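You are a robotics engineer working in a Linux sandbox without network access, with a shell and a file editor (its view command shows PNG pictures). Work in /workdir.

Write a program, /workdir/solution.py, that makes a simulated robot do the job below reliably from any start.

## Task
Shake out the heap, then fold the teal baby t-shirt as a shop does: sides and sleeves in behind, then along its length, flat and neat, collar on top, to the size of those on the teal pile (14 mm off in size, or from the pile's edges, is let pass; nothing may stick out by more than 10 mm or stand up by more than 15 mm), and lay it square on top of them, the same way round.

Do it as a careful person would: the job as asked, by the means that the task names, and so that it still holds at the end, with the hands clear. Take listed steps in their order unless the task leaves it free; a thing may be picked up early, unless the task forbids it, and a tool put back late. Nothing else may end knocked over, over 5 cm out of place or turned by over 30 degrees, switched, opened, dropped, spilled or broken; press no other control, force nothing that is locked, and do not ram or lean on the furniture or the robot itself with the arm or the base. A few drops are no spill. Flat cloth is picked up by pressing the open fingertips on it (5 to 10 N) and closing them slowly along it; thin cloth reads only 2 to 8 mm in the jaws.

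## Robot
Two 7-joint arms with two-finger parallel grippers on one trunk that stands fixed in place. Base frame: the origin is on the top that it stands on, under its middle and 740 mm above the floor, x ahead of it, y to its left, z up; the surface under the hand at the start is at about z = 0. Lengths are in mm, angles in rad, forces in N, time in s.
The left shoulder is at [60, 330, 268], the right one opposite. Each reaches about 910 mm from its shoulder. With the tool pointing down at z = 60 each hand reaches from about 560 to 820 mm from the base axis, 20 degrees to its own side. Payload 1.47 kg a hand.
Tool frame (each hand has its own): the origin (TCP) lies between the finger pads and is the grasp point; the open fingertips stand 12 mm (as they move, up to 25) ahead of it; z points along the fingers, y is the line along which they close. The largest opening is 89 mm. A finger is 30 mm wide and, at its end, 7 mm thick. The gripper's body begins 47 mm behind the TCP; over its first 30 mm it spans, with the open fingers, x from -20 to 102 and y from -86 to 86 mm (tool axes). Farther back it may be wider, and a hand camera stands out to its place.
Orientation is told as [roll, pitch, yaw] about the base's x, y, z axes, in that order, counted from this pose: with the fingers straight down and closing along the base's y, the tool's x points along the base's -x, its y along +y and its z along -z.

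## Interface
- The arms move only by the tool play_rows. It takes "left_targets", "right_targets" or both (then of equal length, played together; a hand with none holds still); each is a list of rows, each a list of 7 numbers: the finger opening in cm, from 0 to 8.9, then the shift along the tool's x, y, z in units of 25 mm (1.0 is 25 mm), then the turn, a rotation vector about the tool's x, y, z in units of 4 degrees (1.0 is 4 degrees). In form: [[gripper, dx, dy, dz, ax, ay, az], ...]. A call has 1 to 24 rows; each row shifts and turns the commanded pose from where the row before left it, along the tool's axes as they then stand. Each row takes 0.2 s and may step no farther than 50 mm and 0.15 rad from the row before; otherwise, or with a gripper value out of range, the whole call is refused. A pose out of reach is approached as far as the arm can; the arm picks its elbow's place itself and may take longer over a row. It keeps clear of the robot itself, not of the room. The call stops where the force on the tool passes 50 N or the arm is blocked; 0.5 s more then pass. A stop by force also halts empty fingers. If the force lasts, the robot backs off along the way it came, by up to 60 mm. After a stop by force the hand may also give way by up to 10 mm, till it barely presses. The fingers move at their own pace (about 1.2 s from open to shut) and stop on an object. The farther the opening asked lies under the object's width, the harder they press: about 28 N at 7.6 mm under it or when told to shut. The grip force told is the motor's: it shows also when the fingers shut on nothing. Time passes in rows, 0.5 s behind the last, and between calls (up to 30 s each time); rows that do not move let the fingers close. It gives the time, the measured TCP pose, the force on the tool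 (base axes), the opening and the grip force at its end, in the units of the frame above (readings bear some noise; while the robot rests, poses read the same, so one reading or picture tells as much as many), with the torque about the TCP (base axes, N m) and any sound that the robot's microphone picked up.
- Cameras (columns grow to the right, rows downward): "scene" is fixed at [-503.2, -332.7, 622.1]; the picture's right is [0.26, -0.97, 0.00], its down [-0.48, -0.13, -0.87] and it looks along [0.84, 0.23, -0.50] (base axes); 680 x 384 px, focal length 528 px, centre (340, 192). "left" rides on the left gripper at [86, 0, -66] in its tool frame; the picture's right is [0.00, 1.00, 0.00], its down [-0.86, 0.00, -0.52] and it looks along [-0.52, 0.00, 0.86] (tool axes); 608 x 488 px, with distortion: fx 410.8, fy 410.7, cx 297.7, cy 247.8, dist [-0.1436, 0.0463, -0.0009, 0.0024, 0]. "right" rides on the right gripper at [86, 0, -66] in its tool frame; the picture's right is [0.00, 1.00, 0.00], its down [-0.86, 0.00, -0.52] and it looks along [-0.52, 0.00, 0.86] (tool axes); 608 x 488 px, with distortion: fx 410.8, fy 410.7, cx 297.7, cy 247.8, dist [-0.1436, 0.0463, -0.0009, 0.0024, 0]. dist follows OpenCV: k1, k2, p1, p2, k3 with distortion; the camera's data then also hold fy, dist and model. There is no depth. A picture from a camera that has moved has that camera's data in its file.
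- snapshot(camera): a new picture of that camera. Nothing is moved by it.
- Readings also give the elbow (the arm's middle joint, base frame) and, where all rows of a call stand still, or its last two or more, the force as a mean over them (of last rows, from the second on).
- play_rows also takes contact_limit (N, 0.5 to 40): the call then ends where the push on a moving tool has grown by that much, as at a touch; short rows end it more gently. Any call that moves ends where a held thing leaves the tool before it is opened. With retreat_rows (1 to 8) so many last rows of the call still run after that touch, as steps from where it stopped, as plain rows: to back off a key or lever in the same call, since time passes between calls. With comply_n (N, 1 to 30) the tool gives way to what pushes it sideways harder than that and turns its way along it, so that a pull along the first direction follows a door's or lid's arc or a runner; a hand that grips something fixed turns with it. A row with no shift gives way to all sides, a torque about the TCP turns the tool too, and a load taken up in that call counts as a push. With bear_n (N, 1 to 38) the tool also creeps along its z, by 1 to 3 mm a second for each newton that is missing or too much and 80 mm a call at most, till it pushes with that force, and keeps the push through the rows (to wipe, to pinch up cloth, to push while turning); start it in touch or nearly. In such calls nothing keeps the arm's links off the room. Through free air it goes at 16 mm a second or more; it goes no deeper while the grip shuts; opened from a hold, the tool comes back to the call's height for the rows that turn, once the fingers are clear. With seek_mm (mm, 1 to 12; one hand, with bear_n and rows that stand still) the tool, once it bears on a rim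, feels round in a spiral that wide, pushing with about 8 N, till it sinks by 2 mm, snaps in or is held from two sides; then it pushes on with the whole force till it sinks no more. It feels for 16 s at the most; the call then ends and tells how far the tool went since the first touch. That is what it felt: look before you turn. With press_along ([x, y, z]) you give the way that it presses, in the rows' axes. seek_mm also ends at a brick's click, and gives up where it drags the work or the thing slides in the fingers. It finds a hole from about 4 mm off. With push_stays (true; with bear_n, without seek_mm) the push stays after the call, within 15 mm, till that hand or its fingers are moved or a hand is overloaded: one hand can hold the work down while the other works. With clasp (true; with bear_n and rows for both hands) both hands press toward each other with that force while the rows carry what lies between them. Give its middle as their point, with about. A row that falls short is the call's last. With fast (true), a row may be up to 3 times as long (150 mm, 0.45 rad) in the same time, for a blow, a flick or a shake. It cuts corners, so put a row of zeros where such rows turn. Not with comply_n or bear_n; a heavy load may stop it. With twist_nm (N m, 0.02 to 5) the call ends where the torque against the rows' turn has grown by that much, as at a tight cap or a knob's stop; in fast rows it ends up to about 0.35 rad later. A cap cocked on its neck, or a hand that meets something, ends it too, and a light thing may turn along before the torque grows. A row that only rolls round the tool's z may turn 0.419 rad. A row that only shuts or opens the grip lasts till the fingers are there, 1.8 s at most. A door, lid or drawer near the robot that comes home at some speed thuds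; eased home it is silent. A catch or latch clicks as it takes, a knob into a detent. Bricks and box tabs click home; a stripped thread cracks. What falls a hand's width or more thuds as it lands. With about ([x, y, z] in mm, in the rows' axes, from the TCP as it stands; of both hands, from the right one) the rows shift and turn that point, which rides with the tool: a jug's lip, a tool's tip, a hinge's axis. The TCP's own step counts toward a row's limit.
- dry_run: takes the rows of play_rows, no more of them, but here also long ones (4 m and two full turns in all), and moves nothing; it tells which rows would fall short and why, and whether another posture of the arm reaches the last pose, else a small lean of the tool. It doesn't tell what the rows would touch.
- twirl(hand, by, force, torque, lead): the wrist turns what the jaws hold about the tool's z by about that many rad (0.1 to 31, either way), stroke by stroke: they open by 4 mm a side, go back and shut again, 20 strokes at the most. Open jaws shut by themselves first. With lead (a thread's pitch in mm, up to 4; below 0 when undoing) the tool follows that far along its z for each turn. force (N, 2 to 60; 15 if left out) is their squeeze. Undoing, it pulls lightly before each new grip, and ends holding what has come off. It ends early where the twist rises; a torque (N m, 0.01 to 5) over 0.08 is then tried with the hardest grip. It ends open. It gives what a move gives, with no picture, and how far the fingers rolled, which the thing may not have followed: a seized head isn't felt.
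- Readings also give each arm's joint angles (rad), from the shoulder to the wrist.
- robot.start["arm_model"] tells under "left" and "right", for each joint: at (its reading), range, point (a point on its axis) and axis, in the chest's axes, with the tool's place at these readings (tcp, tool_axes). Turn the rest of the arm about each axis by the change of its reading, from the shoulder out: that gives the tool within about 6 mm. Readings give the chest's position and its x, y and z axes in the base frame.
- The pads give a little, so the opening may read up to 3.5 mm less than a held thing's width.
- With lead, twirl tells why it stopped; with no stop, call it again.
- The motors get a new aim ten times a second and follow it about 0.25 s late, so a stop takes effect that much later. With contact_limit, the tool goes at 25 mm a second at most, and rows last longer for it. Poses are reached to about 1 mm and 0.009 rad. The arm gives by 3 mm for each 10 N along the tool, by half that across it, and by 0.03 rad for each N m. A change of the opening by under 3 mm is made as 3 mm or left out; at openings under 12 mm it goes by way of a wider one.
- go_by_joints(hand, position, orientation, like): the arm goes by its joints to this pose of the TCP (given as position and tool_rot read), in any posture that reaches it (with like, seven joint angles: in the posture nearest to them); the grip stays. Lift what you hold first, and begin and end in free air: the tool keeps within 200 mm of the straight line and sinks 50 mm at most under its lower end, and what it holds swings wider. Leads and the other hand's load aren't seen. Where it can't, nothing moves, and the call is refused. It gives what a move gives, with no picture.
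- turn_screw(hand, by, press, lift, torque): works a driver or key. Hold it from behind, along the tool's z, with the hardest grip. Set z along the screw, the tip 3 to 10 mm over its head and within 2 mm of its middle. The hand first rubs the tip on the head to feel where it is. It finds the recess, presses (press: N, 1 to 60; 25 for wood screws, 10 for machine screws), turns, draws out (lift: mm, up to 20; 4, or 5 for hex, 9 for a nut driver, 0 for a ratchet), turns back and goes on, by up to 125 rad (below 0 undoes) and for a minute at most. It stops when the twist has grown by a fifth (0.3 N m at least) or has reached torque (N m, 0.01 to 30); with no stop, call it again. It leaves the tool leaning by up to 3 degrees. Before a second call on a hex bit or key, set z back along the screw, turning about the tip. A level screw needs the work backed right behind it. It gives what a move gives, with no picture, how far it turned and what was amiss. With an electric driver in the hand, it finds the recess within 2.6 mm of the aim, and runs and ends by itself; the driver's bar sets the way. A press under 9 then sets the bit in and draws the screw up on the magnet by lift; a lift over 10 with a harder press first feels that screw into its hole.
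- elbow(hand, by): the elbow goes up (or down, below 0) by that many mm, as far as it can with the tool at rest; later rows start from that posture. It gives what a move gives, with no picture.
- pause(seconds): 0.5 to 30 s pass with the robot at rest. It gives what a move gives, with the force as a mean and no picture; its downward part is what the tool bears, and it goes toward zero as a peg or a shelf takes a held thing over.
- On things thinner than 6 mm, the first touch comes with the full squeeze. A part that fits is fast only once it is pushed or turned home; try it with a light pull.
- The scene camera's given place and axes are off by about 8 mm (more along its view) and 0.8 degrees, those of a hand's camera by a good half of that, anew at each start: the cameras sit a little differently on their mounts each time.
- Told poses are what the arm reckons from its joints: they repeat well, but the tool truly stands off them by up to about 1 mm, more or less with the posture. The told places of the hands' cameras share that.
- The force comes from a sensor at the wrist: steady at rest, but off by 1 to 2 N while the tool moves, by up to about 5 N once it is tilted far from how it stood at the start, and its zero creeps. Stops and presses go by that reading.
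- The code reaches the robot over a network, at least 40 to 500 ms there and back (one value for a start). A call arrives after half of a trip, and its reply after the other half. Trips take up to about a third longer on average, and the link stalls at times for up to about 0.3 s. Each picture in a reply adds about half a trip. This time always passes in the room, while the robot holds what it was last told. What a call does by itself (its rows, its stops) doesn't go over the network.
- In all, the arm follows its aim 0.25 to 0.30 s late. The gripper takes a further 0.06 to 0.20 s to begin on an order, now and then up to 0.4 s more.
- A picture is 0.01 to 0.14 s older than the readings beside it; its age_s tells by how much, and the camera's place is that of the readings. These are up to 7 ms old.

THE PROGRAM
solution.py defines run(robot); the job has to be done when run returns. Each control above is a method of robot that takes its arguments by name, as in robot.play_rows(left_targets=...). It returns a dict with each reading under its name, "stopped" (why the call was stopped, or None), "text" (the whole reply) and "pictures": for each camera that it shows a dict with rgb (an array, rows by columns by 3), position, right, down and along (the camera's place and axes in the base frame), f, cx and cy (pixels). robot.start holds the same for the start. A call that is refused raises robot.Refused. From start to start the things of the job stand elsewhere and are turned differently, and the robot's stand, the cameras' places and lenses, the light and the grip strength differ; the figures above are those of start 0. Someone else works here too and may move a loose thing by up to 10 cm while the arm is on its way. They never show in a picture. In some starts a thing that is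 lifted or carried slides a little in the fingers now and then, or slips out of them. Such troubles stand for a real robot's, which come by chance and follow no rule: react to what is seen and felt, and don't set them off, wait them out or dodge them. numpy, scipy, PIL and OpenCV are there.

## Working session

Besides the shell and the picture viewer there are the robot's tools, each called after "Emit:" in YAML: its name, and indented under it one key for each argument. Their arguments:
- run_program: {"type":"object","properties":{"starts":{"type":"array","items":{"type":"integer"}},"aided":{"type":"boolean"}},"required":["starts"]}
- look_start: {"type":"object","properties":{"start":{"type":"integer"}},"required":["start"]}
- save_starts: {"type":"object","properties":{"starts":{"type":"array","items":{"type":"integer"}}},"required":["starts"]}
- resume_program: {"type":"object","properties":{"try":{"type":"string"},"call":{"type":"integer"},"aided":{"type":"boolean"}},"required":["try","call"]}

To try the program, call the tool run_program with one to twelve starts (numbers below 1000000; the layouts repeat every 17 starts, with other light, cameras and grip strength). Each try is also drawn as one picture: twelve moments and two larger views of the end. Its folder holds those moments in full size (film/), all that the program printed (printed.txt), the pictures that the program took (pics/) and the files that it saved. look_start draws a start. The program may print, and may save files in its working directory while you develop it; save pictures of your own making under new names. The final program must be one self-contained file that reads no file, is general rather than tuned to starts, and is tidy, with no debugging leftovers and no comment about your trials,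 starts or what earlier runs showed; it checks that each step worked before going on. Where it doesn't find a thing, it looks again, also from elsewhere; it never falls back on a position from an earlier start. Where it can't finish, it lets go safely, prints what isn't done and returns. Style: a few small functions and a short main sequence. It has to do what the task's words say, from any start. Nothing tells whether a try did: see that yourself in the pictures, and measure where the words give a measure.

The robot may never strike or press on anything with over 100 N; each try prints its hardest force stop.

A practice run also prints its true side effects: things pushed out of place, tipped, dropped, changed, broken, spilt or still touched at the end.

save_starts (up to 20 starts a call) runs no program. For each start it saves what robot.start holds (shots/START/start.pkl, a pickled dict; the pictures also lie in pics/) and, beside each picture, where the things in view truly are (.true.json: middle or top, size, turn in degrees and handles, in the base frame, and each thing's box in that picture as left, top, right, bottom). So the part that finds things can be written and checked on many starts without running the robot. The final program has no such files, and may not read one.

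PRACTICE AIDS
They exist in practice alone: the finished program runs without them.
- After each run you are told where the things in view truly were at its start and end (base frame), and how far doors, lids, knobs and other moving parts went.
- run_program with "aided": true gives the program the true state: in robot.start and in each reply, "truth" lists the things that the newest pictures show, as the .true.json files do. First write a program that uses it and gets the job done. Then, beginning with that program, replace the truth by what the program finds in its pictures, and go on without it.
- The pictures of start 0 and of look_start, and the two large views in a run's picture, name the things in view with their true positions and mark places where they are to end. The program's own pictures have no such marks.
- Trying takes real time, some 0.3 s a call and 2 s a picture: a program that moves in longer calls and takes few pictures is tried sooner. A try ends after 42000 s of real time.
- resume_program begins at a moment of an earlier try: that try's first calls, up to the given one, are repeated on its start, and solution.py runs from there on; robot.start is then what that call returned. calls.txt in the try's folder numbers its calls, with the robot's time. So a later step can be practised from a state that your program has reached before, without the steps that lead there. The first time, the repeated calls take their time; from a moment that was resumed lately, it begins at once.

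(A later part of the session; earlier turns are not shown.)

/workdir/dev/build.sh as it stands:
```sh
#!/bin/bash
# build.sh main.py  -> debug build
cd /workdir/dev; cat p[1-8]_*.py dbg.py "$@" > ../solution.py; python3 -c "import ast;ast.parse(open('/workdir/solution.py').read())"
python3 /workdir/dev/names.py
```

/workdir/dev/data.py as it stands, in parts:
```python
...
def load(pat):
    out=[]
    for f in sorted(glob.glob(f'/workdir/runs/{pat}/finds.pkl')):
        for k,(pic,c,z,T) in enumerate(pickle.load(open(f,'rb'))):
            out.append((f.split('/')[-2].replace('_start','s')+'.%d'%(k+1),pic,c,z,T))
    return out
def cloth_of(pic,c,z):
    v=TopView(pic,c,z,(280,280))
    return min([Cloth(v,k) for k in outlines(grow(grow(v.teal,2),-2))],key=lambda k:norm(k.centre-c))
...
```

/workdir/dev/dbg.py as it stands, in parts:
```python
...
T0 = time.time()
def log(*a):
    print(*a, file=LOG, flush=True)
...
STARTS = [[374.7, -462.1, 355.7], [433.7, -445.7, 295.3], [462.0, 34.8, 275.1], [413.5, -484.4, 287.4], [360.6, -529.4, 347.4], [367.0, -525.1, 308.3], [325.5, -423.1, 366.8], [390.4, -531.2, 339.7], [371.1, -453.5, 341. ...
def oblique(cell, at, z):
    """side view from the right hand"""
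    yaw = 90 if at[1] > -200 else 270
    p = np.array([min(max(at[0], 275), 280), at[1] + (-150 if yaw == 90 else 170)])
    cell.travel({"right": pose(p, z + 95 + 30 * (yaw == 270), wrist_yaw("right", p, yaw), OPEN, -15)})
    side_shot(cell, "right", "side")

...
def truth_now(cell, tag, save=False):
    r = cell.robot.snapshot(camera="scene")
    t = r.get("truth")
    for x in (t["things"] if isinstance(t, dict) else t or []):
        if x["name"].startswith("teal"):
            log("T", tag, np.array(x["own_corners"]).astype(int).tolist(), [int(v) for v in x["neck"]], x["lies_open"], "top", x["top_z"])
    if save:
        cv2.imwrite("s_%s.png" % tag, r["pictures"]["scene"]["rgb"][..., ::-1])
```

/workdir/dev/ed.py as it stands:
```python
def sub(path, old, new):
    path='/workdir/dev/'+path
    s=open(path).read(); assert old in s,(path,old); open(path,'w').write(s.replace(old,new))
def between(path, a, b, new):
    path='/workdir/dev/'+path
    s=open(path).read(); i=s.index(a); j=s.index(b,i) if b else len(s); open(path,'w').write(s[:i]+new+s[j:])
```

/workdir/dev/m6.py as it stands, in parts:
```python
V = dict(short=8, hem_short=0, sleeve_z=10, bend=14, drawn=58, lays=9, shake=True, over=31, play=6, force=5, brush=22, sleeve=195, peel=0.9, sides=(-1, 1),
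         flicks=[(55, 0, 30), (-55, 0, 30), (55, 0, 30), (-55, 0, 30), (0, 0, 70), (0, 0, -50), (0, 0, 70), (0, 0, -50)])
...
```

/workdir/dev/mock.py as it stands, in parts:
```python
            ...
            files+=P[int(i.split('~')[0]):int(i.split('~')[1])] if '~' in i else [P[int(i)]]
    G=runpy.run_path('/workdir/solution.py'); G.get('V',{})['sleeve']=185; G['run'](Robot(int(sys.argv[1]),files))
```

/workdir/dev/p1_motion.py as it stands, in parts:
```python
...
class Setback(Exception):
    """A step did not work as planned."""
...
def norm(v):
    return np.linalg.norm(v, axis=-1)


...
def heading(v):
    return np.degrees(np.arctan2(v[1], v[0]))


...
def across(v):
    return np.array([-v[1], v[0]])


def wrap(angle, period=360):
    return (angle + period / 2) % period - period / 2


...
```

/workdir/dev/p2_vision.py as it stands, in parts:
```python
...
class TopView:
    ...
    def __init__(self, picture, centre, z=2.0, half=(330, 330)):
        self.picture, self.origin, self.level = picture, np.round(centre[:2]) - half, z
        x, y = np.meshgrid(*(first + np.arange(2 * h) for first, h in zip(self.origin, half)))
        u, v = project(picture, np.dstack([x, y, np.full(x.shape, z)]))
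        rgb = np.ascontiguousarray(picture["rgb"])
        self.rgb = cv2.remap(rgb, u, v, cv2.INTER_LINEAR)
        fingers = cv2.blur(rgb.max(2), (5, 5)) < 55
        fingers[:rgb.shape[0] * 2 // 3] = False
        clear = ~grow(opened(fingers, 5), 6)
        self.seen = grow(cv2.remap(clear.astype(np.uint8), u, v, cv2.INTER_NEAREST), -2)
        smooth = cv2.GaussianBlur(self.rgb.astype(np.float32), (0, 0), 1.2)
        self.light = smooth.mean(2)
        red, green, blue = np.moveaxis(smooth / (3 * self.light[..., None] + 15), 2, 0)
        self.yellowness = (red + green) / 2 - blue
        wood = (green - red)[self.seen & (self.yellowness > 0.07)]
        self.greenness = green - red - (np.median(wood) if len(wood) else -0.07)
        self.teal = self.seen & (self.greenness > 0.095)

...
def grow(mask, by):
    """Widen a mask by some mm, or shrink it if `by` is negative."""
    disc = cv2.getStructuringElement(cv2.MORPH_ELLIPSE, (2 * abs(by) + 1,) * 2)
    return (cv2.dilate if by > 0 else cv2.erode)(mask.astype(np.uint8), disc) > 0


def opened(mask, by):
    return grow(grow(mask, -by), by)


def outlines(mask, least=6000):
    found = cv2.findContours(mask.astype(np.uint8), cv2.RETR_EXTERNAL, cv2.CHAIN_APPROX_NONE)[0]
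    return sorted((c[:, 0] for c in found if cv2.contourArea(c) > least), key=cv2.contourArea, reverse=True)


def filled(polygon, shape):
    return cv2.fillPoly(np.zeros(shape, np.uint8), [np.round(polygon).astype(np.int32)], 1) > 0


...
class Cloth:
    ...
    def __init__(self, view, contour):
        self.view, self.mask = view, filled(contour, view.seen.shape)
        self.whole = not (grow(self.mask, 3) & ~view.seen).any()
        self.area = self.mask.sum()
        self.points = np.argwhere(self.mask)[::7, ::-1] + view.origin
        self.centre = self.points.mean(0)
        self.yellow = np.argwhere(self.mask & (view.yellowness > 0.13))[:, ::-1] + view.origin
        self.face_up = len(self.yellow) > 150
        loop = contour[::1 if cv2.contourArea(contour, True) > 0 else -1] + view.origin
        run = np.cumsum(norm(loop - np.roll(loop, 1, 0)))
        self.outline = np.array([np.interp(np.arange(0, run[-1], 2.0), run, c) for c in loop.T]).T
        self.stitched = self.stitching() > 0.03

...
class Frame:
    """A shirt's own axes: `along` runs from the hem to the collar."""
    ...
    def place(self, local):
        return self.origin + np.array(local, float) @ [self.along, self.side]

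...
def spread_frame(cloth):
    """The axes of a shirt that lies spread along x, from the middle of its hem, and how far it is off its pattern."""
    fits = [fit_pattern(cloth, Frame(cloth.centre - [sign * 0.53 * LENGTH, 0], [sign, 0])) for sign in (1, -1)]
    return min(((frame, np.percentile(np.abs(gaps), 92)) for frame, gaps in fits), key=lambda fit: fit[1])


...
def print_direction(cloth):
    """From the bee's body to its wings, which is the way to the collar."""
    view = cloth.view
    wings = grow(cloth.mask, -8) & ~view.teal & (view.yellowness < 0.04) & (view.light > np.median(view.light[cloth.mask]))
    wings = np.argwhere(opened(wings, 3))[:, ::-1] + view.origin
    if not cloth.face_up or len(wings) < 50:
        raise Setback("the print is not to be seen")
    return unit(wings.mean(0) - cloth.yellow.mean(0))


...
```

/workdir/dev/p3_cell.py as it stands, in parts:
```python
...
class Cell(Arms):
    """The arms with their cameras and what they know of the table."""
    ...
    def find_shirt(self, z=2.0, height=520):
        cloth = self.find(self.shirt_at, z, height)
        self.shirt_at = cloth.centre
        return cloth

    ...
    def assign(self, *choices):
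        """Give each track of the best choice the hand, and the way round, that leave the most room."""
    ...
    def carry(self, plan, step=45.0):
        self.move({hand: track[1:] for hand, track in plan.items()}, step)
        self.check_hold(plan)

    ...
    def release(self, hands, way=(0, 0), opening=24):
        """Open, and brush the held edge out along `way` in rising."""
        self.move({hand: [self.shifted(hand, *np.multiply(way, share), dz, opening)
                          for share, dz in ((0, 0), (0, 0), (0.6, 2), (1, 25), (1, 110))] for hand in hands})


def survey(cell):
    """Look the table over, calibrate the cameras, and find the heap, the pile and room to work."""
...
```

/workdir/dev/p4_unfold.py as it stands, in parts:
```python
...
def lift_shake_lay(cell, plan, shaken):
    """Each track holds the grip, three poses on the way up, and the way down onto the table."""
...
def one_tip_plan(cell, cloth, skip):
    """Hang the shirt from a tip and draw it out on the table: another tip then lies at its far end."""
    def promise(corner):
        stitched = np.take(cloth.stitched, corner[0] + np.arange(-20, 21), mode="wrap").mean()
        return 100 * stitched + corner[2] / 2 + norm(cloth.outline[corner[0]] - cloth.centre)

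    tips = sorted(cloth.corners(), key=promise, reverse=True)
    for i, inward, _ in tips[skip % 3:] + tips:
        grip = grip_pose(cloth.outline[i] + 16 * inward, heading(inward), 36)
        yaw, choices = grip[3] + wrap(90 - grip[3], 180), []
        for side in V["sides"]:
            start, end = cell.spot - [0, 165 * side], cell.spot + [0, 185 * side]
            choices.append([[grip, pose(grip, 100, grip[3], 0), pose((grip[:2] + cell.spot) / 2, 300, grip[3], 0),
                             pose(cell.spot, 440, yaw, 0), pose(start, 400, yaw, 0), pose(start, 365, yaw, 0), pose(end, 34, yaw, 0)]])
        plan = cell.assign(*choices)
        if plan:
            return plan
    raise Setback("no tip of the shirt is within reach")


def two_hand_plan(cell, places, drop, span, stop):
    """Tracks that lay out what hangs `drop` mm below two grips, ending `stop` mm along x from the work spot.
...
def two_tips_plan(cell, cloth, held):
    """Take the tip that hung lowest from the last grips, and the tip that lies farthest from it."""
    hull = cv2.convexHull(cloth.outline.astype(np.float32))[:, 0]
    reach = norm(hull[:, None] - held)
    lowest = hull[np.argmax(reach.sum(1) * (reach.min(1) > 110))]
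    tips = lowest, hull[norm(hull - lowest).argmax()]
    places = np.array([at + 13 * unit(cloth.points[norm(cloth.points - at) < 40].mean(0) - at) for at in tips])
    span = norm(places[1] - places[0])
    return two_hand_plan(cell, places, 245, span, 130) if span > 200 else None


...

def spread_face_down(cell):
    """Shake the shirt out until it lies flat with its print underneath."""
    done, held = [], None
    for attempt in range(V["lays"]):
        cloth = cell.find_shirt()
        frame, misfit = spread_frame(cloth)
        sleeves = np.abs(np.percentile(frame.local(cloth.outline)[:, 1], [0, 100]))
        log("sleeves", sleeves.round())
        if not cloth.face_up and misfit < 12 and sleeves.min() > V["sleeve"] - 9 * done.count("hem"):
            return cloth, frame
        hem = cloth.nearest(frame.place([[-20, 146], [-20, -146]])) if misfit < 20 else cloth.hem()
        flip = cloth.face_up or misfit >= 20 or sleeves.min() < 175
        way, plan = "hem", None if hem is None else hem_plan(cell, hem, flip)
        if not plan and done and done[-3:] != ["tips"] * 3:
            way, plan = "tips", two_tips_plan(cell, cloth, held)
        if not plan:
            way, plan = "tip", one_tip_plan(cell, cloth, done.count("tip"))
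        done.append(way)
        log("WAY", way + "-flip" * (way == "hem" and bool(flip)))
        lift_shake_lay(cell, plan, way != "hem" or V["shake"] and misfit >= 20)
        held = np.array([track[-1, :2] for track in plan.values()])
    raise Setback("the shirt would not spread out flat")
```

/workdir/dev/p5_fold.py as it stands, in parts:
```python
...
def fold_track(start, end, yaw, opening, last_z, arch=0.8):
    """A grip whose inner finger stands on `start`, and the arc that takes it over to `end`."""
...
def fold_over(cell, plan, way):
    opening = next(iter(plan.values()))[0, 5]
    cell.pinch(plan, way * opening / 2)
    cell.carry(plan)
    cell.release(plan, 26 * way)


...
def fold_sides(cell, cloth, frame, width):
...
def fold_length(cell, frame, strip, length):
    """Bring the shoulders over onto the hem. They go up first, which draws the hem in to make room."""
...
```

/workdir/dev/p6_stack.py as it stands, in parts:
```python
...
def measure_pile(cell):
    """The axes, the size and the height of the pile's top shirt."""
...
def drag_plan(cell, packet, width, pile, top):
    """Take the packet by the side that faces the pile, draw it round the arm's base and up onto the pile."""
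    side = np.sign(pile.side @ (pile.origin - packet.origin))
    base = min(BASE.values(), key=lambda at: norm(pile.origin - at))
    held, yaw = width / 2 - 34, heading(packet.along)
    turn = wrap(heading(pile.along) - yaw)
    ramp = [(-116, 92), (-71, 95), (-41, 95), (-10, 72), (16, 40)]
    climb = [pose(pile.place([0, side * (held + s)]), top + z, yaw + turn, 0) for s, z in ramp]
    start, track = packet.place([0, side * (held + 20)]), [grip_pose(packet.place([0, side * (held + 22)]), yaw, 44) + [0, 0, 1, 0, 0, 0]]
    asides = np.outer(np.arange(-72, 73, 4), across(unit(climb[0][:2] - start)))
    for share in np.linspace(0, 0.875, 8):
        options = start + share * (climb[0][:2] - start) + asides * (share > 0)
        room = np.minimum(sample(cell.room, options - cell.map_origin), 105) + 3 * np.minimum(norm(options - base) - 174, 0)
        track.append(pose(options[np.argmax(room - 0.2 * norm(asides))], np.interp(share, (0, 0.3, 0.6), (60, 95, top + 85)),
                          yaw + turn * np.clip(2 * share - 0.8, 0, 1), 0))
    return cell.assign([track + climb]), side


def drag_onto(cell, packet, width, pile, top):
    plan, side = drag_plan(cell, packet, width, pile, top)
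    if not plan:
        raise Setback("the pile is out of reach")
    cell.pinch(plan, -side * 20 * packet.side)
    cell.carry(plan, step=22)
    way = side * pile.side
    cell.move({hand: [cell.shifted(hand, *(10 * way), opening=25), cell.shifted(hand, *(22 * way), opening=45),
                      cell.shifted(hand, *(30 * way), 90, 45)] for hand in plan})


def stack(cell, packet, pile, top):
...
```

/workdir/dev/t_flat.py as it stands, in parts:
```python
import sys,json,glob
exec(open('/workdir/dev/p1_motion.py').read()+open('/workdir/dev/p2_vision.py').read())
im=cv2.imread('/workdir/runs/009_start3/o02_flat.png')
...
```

View /workdir/tmp/t.png

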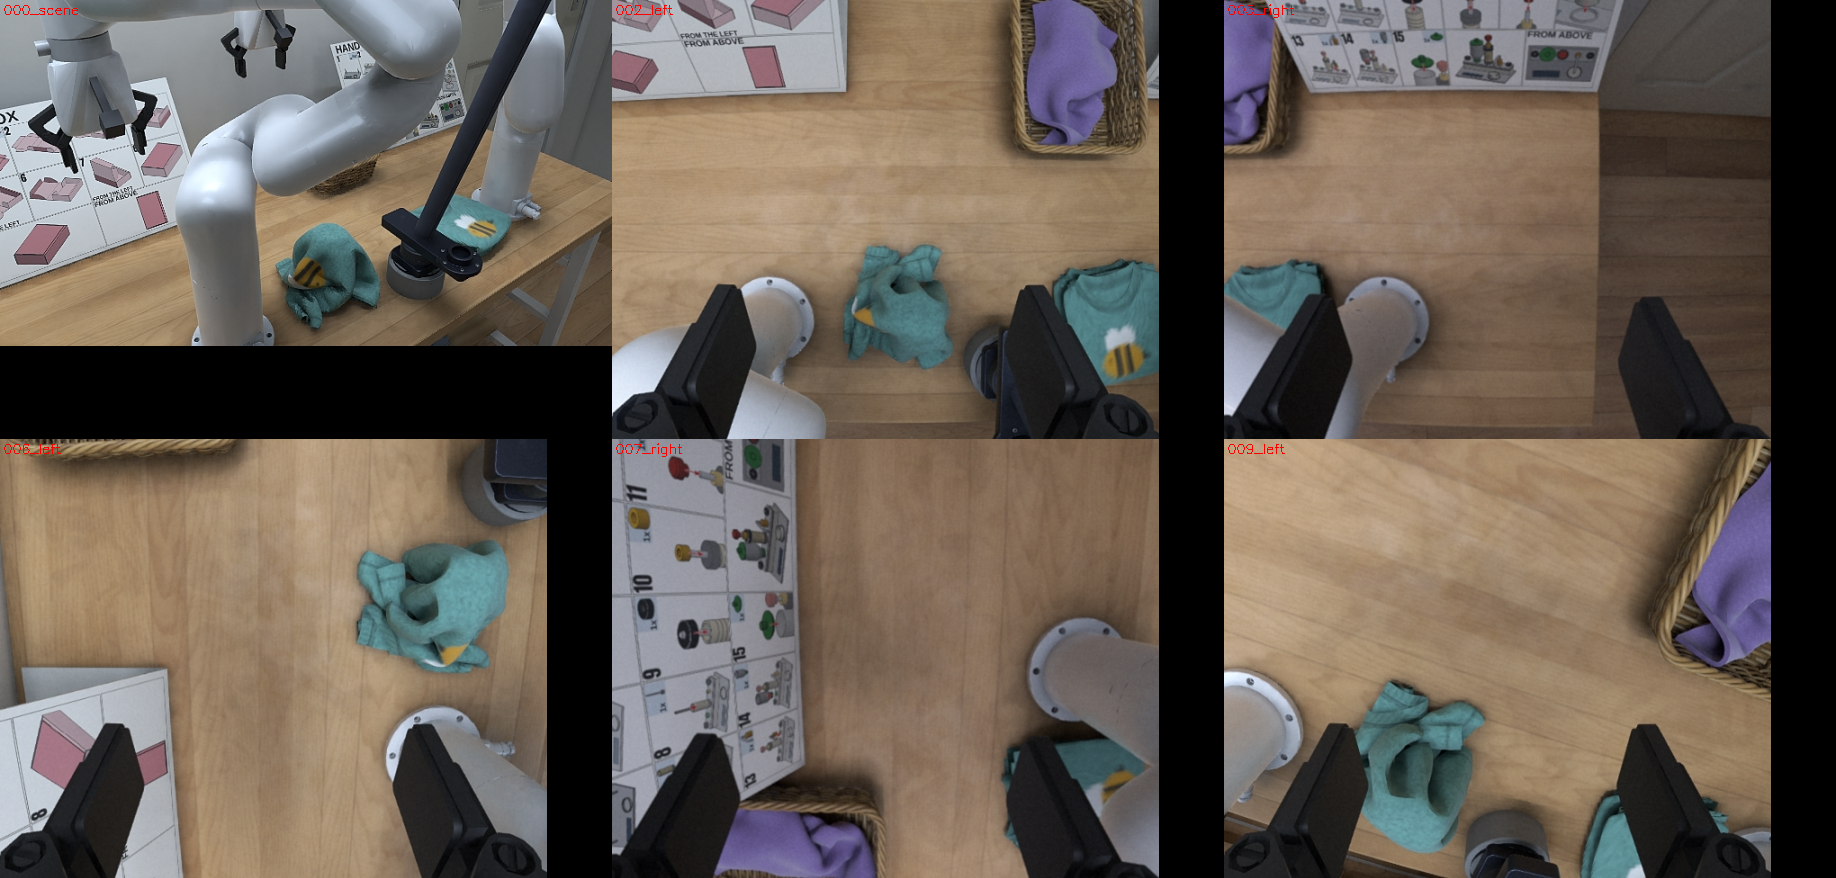

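```bash
cd /workdir/dev
python3 - <<'E'
from ed import *
sub('p4_unfold.py','''        yaw, choices = grip[3] + wrap(90 - grip[3], 180), []
        for side in V["sides"]:
''','''        choices = []
        for side in V["sides"]:
            yaw = grip[3] + wrap(-90 * side - grip[3])
''')
sub('p4_unfold.py','two_hand_plan(cell, places, 245, span, 130)','two_hand_plan(cell, places, 245, span, V["stop"])')
between('p4_unfold.py','def spread_face_down',None,'''def turn_collar(cell, cloth, hem):
    """Turn back the collar, which has flopped onto the shirt; the fingers skim over the layers under it."""
    frame = Frame(hem.mean(0), across(hem[1] - hem[0]))
    sides = frame.local(cloth.outline)[:, 1]
    frame = Frame(frame.origin, cloth.outline[[sides.argmin(), sides.argmax()]].mean(0) - frame.origin)
    local = frame.local(cloth.outline)
    crease = np.median(local[(np.abs(local[:, 1]) < 50) & (local[:, 0] > 150), 0])
    edge = 2 * crease - 324 + 6
    log("collar", crease.round(), frame.place([edge, 0]).round())
    track = fold_track(frame.place([edge + 26, 0]), frame.place([324 - 26, 0]), heading(frame.side), 40, 7)
    track[0][2] += V["skim"]
    plan = cell.assign([track])
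    if not plan:
        raise Setback("there is no room to turn the collar back")
    try:
        fold_over(cell, plan, frame.along)
    except Setback as e:
        log("  SETBACK", e)
        cell.release(plan)


def spread_face_down(cell):
    """Shake the shirt out until it lies flat with its print underneath."""
    done, held = [], None
    for attempt in range(V["lays"]):
        cloth = cell.find_shirt()
        frame, misfit = spread_frame(cloth)
        sleeves = np.abs(np.percentile(frame.local(cloth.outline)[:, 1], [0, 100]))
        log("sleeves", sleeves.round())
        if not cloth.face_up and misfit < 14 and sleeves.min() > V["sleeve"]:
            return cloth, frame
        hem, plan = cloth.hem(), None
        if hem is not None and not cloth.face_up and sleeves.sum() > 360 and done.count("collar") < 2:
            done.append("collar")
            log("WAY collar")
            turn_collar(cell, cloth, hem)
            V["skim"] -= 1.5
            continue
        if done and done[-1] != "collar" and done[-2:] != ["tips"] * 2 and hem is None:
            way, plan = "tips", two_tips_plan(cell, cloth, held)
        if not plan:
            way, plan = "tip", one_tip_plan(cell, cloth, done.count("tip"))
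        done.append(way)
        log("WAY", way)
        lift_shake_lay(cell, plan, True)
        held = np.array([track[-1, :2] for track in plan.values()])
    raise Setback("the shirt would not spread out flat")
''')
sub('p6_stack.py','''    cell.carry(plan, step=22)
''','''    truth_now(cell, "drag0")
    cell.carry({h: t[:10] for h, t in plan.items()}, step=22)
    truth_now(cell, "drag1", True)
    cell.carry({h: t[9:12] for h, t in plan.items()}, step=V["speed"])
    truth_now(cell, "drag2", True)
    cell.carry({h: t[11:] for h, t in plan.items()}, step=V["speed"])
    truth_now(cell, "drag3", True)
''')
sub('p6_stack.py','top + z, yaw + turn, 0) for s, z in ramp]','top + z + V["higher"] * (z - 40) / 55, yaw + turn, 0) for s, z in ramp]')
sub('dbg.py','''    if save:
''','''    log("T   piles", sorted([(np.array(x["centre"]).astype(int).tolist(), int(x["yaw"] + 90)) for x in (t["things"] if isinstance(t, dict) else t or []) if x["name"].startswith("folded")], key=lambda p: -p[0][2]))
    if save:
''')
E
cat t_yel.py | head -40; cat data.py
```

```text
exec(open('/workdir/dev/data.py').read())
for f in sorted(glob.glob('/workdir/runs/028*/finds.pkl'))+sorted(glob.glob('/workdir/runs/022_start1[01]/finds.pkl')):
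    D=pickle.load(open(f,'rb')); pic,c,z,T=D[1]
    cl=cloth_of(pic,c,z); v=cl.view
    wood=v.bare_table()
    y=v.yellowness
    inner=grow(cl.mask,-6)&~v.teal
    bee=inner&(y>0.1); wings=opened(inner&(y<0.04)&(v.light>np.median(v.light[cl.mask])),3)
    print(f.split('/')[-2],'wood',np.percentile(y[wood],[1,50,99.5]),'bee',np.percentile(y[bee],[20,50,90]),'wings',np.percentile(y[wings],[10,90]),'teal',np.percentile(y[v.teal],[50]),'light wood/teal/wing',np.median(v.light[wood]).round(),np.median(v.light[v.teal]).round(),np.median(v.light[wings]).round())
import pickle,sys,time,glob,os
exec(''.join(open(f).read() for f in sorted(glob.glob('/workdir/dev/p[1-8]_*.py'))))
sys.path.insert(0,'/workdir/dev')
from tile import tile
np.set_printoptions(precision=2,suppress=True,linewidth=200)
def load(pat):
    out=[]
    for f in sorted(glob.glob(f'/workdir/runs/{pat}/finds.pkl')):
        for k,(pic,c,z,T) in enumerate(pickle.load(open(f,'rb'))):
            out.append((f.split('/')[-2].replace('_start','s')+'.%d'%(k+1),pic,c,z,T))
    return out
def cloth_of(pic,c,z):
    v=TopView(pic,c,z,(280,280))
    return min([Cloth(v,k) for k in outlines(grow(grow(v.teal,2),-2))],key=lambda k:norm(k.centre-c))
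def show(im):
    return np.ascontiguousarray(im.transpose(1,0,2)[::-1,::-1])
```

```bash
cd /workdir/dev; python3 - <<'E'
from ed import *
sub('p2_vision.py','''        wood = (green - red)[self.seen & (self.yellowness > 0.07)]
        self.greenness = green - red - (np.median(wood) if len(wood) else -0.07)
''','''        wood = self.seen & (self.yellowness > 0.07)
        self.greenness = green - red - (np.median((green - red)[wood]) if wood.any() else -0.07)
        self.tint = self.yellowness - (np.median(self.yellowness[wood]) if wood.any() else 0.12)
''')
sub('p2_vision.py','''        self.view, self.mask = view, filled(contour, view.seen.shape)
''','''        hull = filled(cv2.convexHull(contour)[:, 0], view.seen.shape)
        printed = opened(hull & view.seen & ~view.teal & (np.abs(view.tint) > 0.055), 2)
        contour = outlines(grow(grow(filled(contour, hull.shape) | printed, 2), -2), 0)[0]
        self.view, self.mask = view, filled(contour, hull.shape)
''')
sub('p2_vision.py','(view.yellowness > 0.13))','(view.tint > 0.045))')
sub('p2_vision.py','(view.yellowness < 0.04) & (view.light','(view.tint < -0.07) & (view.light')
E
cat > t_print.py <<'E'
exec(open('/workdir/dev/data.py').read())
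ims=[]
for name,pic,c,z,T in load('028_start*'):
    if z<10: continue
    try: cl=cloth_of(pic,c,z)
    except Exception as e: print(name,'nocloth'); continue
    try: d=round(heading(print_direction(cl)))
    except Setback as e: d=None
    print(name,z,len(cl.yellow),d,end=' | ')
print()
for name,pic,c,z,T in load('029_start[0156]'):
    cl=cloth_of(pic,c,z); print(name,len(cl.yellow),end=' | ')
E
python3 t_print.py
cat > m7.py <<'E'
V = dict(short=8, hem_short=0, sleeve_z=10, bend=14, drawn=58, lays=6, shake=True, over=31, play=6, force=5, brush=22, sleeve=180, peel=0.9, sides=(1,), stop=89, skim=4,
         flicks=[(55, 0, 30), (-55, 0, 30), (55, 0, 30), (-55, 0, 30), (0, 0, 70), (0, 0, -50), (0, 0, 70), (0, 0, -50)])
def run(robot):
    k = int(np.argmin(norm(np.array(STARTS) - robot.start["right_position"])))
    n = k - (k > 2)
    V.update(skim=(2.5, 4, 5.5)[n % 3], peel=(0.9, -0.9)[n % 2], speed=(22, 45)[n // 2 % 2], higher=(0, 20)[n // 6 % 2])
    log(k, V)
    cell = Cell(robot)
    try:
        survey(cell)
        log("survey", cell.shirt_at, cell.pile_at, cell.spot)
        pickle.dump(dict(mount=cell.mount, table=cell.table, room=cell.room.astype(np.float16), spot=cell.spot, pile_at=cell.pile_at), open("cell.pkl", "wb"))
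        pile, pile_size, top = measure_pile(cell)
        log("pile", pile.origin.round(), round(heading(pile.along)), pile_size.round(), top)
        cloth, frame = spread_face_down(cell)
        log("FLAT")
        cloth, frame, size = fold_sides(cell, cloth, frame, pile_size[1])
        cloth, packet, size = fold_length(cell, frame, size, pile_size[0])
        log("packet", size.round())
        stack(cell, packet, pile, top)
        oblique(cell, pile.origin, top)
    except Setback as e:
        print("SETBACK", e)
    print("t", cell.reading["time_s"], "real", round(time.time() - T0))
E
sed -i 's/bend=14/bend=6/' m7.py
./build.sh m7.py; cd /workdir; ls runs/029_start0/pics | grep png | tr '\n' ' '; python3 dev/mock.py 10 022_start10:0~8 028_start14:8~13 022_start10:9 029_start0:12 022_start10:13,14,15,16,18 025_start10:1,9,8,7 024_start10:12,13,12,13,12,13; grep -v "  mv" tmp/mock/log.txt | cut -c1-200 | tail -40
```

```text
028s0.1 30 1772 -8 | 028s0.2 18.5 1920 -7 | 028s0.12 12 2016 2 | 028s0.13 12 1888 -4 | 028s0.14 48.5 1593 -26 | 028s0.15 48.5 1595 -23 | 028s0.16 38.5 1748 -21 | 028s0.17 38.5 1689 -24 | 028s0.18 38.5 1738 -21 | 028s0.19 38.5 1680 -24 | 028s0.20 38.5 1782 -20 | 028s0.21 38.5 1727 -22 | 028s1.1 30 1795 28 | 028s1.2 20.0 1900 28 | 028s12.1 30 1778 -7 | 028s12.2 18.5 1910 -7 | 028s14.1 30 1785 0 | 028s14.2 20.0 1873 -1 | 028s14.9 12 1945 -2 | 028s14.10 12 1751 -2 | 028s14.11 50.0 1702 -1 | 028s14.12 50.0 1506 -5 | 028s14.13 40.0 1522 -4 | 028s14.14 40.0 1639 -4 | 028s14.15 40.0 1643 -4 | 028s14.16 40.0 1753 -4 | 028s14.17 40.0 1739 -5 | 028s14.18 40.0 1840 -5 | 028s16.1 30 1748 38 | 028s16.2 18.5 1885 39 | 028s16.13 12 1882 -4 | 028s16.14 12 1724 -2 | 028s16.15 48.5 1600 29 | 028s16.16 38.5 1649 33 | 028s16.17 38.5 1766 29 | 028s16.18 38.5 1584 33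 | 028s16.19 38.5 1724 29 | 028s16.20 38.5 1692 33 | 028s16.21 38.5 1801 30 | 028s3.1 30 1781 -15 | 028s3.2 20.0 1906 -15 | 028s4.1 30 1760 -19 | 028s4.2 18.5 1896 -19 | 028s5.1 30 1774 -26 | 028s5.2 18.5 1891 -26 | 028s5.9 12 1996 -4 | 028s5.10 12 1824 -3 | 028s5.11 48.5 1713 -27 | 028s5.12 48.5 1610 -29 | 028s5.13 38.5 1724 -30 | 028s5.14 38.5 1708 -28 | 028s5.15 38.5 1850 -30 | 028s5.16 38.5 1827 -29 | 028s5.17 38.5 1877 -30 | 028s5.18 38.5 1852 -29 | 028s6.1 30 1777 -5 | 028s6.2 17.0 1938 -5 | 028s7.1 30 1729 -17 | 028s7.2 15.5 1912 -17 | 028s8.1 30 1760 27 | 028s8.2 18.5 1906 27 | 028s9.1 30 1797 27 | 028s9.2 20.0 1901 28 | 028s9.13 12 1758 2 | 
029s0.1 367 | 029s0.2 340 | 029s0.3 1500 | 029s0.4 0 | 029s0.5 0 | 029s0.6 0 | 029s0.7 1835 | 029s0.8 0 | 029s1.1 349 | 029s1.2 56 | 029s1.3 1690 | 029s1.4 0 | 029s1.5 1882 | 029s1.6 0 | 029s1.7 0 | 029s5.1 367 | 029s5.2 1131 | 029s5.3 1506 | 029s5.4 0 | 029s5.5 1845 | 029s5.6 0 | 029s5.7 1818 | 029s6.1 360 | 029s6.2 1172 | 029s6.3 1511 | 029s6.4 0 | 029s6.5 0 | 029s6.6 0 | 029s6.7 0 | 029s6.8 1808 | 000_left.png 000_right.png 000_scene.png 004_left.png 005_right.png 009_left.png 010_right.png 015_left.png 016_right.png 020_left.png 021_right.png 025_right.png 043_left.png 061_left.png 078_left.png 094_left.png 102_scene.png 104_scene.png 105_left.png 106_right.png 114_left.png 121_scene.png 123_scene.png 124_left.png 125_right.png 133_left.png 140_scene.png 142_scene.png 143_left.png 144_right.png 151_left.png SETBACK there is no room to turn the collar back
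t 64.80000000000001 real 12
10 {'short': 8, 'hem_short': 0, 'sleeve_z': 10, 'bend': 6, 'drawn': 58, 'lays': 6, 'shake': True, 'over': 31, 'play': 6, 'force': 5, 'brush': 22, 'sleeve': 185, 'peel': -0.9, 'sides': (1,), 'stop': 89
survey [ 126.86458333 -105.62673611] [ 180.6318408  -535.27197347] [256.   0.]
find 1 [ 201. -564.] 26315 whole up hem None 0.74 misfit 122.7
find 2 [ 201. -565.] 26605 whole up hem None 0.74 misfit 122.3
pile [ 203. -565.] -2 [178. 163.] 49.0
find 3 [ 114. -106.] 22196 whole up hem None 0.74 misfit 103.7
sleeves [82. 82.]
  assign least 25 {'left': [191.0, -152.0, 25.0, 120.0]}
WAY tip
find 4 [254.   5.] 67556 whole  hem [[133.0, 142.0], [121.0, -115.0]] 1.0 misfit 74.3
sleeves [199. 212.]
WAY collar
collar 234.0 [276.   4.]
  assign least -11 None
```

```bash
cd /workdir/dev; python3 - <<'E'
from ed import *
between('p4_unfold.py','    track = fold_track(frame.place([edge + 26','    if not plan:\n        raise Setback("there is no room to turn the collar','''    tracks = [fold_track(frame.place([edge + 26, 0]), frame.place([end, 0]), heading(frame.side), 40, 7) for end in (298, 286, 274)]
    for track in tracks:
        track[0][2] += V["skim"]
    plan = cell.assign(*[[track] for track in tracks])
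''')
E
./build.sh m7.py; cd /workdir; python3 dev/mock.py 10 022_start10:0~8 028_start14:8~14 029_start0:12 022_start10:13,14,15,16,18 025_start10:1,9,8,7 024_start10:12,13,12,13,12,13; grep -v "  mv" tmp/mock/log.txt | cut -c1-200 | tail -40
```

```text
SETBACK there is no room to turn the collar back
t 135.30000000000004 real 15
10 {'short': 8, 'hem_short': 0, 'sleeve_z': 10, 'bend': 6, 'drawn': 58, 'lays': 6, 'shake': True, 'over': 31, 'play': 6, 'force': 5, 'brush': 22, 'sleeve': 185, 'peel': -0.9, 'sides': (1,), 'stop': 89
survey [ 126.86458333 -105.62673611] [ 180.6318408  -535.27197347] [256.   0.]
find 1 [ 201. -564.] 26315 whole up hem None 0.74 misfit 122.7
find 2 [ 201. -565.] 26605 whole up hem None 0.74 misfit 122.3
pile [ 203. -565.] -2 [178. 163.] 49.0
find 3 [ 114. -106.] 22196 whole up hem None 0.74 misfit 103.7
sleeves [82. 82.]
  assign least 25 {'left': [191.0, -152.0, 25.0, 120.0]}
WAY tip
find 4 [251.  22.] 36353 whole up hem None 0.74 misfit 83.1
sleeves [84. 88.]
  assign least 17 {'right': [254.0, -183.0, 26.0, 278.0], 'left': [206.0, 175.0, 26.0, 98.0]}
WAY tips
find 5 [254.   5.] 67556 whole  hem [[133.0, 142.0], [121.0, -115.0]] 1.0 misfit 74.3
sleeves [199. 212.]
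WAY collar
collar 234.0 [276.   4.]
  assign least 13 {'left': [282.0, 4.0, 27.0, 86.0]}
find 6 [245.   1.] 91607 whole  hem [[80.0, 124.0], [83.0, -129.0]] 1.0 misfit 10.4
sleeves [172. 167.]
  assign least 15 {'right': [94.0, -116.0, 26.0, 411.0]}
WAY tip
find 7 [268.   1.] 92553 whole  hem [[100.0, 122.0], [102.0, -133.0]] 1.0 misfit 8.6
sleeves [163. 205.]
WAY collar
collar 329.0 [439.  24.]
  assign least -65 None
```

```bash
cd /workdir/dev; python3 - <<'E'
from ed import *
sub('p4_unfold.py','and sleeves.sum() > 360 and','and sleeves.sum() > 360 and misfit > 25 and')
sub('mock.py',"['sleeve']=185","['sleeve']=160")
E
./build.sh m7.py; cd /workdir; python3 dev/mock.py 10 022_start10:0~8 028_start14:8~14 029_start0:12 022_start10:14,15,16,18 025_start10:1,9,8,7 024_start10:12,13,12,13,12,13; grep -v "  mv" tmp/mock/log.txt | cut -c1-200 | tail -32
```

```text
t 304.30000000000035 real 30
find 6 [268.   1.] 92553 whole  hem [[100.0, 122.0], [102.0, -133.0]] 1.0 misfit 8.6
sleeves [163. 205.]
FLAT
  assign least 8 {'right': [339.0, 187.0, 26.0, 180.0], 'left': [141.0, 118.0, 26.0, 180.0]}
find 7 [264. -32.] 71500 whole  hem [[102.0, 80.0], [103.0, -132.0]] 0.98 misfit 24.5
edges [[-126, 88], [-126, 88], [-127, 83], [-127, 83], [-128, 81], [-156, 80], [-163, 77], [-144, 80]]
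  assign least 20 {'right': [337.0, -155.0, 26.0, 181.0], 'left': [141.0, -125.0, 26.0, 181.0]}
find 8 [260.  -3.] 54189 whole  hem None 0.74 misfit 46.9
strip [340. 162.] [[-88, 88], [-87, 88], [-84, 84], [-82, 83], [-81, 81], [-78, 79], [-78, 76], [-80, 78]]
  assign least -2 {'left': [405.0, 67.0, 25.0, 272.0], 'right': [410.0, -60.0, 25.0, 92.0]}
find 9 [214.  -7.] 28305 whole up hem None 0.74 misfit 120.2
packet [172. 173.]
  assign least 37 {'right': [212.0, -6.0, 42.0, 92.0]}
find 10 [247. -34.] 28782 whole up hem None 0.74 misfit 121.4
staged [249. -34.] -3 [173. 176.]
  assign least 14 {'right': [244.0, -110.0, 26.0, 177.0]}
T   piles []
T   piles []
T   piles []
T   piles []
find 11 [ 179. -537.] 27463 whole up hem None 0.74 misfit 122.3
ON PILE [-21.  34.] -11 0.87
  assign least 21 {'right': [183.0, -536.0, 91.0, 99.0]}
find 12 [ 178. -536.] 27424 whole up hem None 0.74 misfit 124.4
ON PILE [-20.  32.] 0 0.89
  assign least 21 {'right': [183.0, -537.0, 91.0, 88.0]}
find 13 [ 177. -536.] 27295 whole up hem None 0.74 misfit 123.8
ON PILE [-24.  33.] -1 0.92
  assign least 21 {'right': [179.0, -536.0, 91.0, 89.0]}
RELIEF [ 0.  8. 16. 54.] [ 37. -72.]
RELIEF [ 0.  8. 16. 54.] [ 37. -72.]
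RELIEF [ 0.  8. 16. 54.] [ 37. -72.]
```

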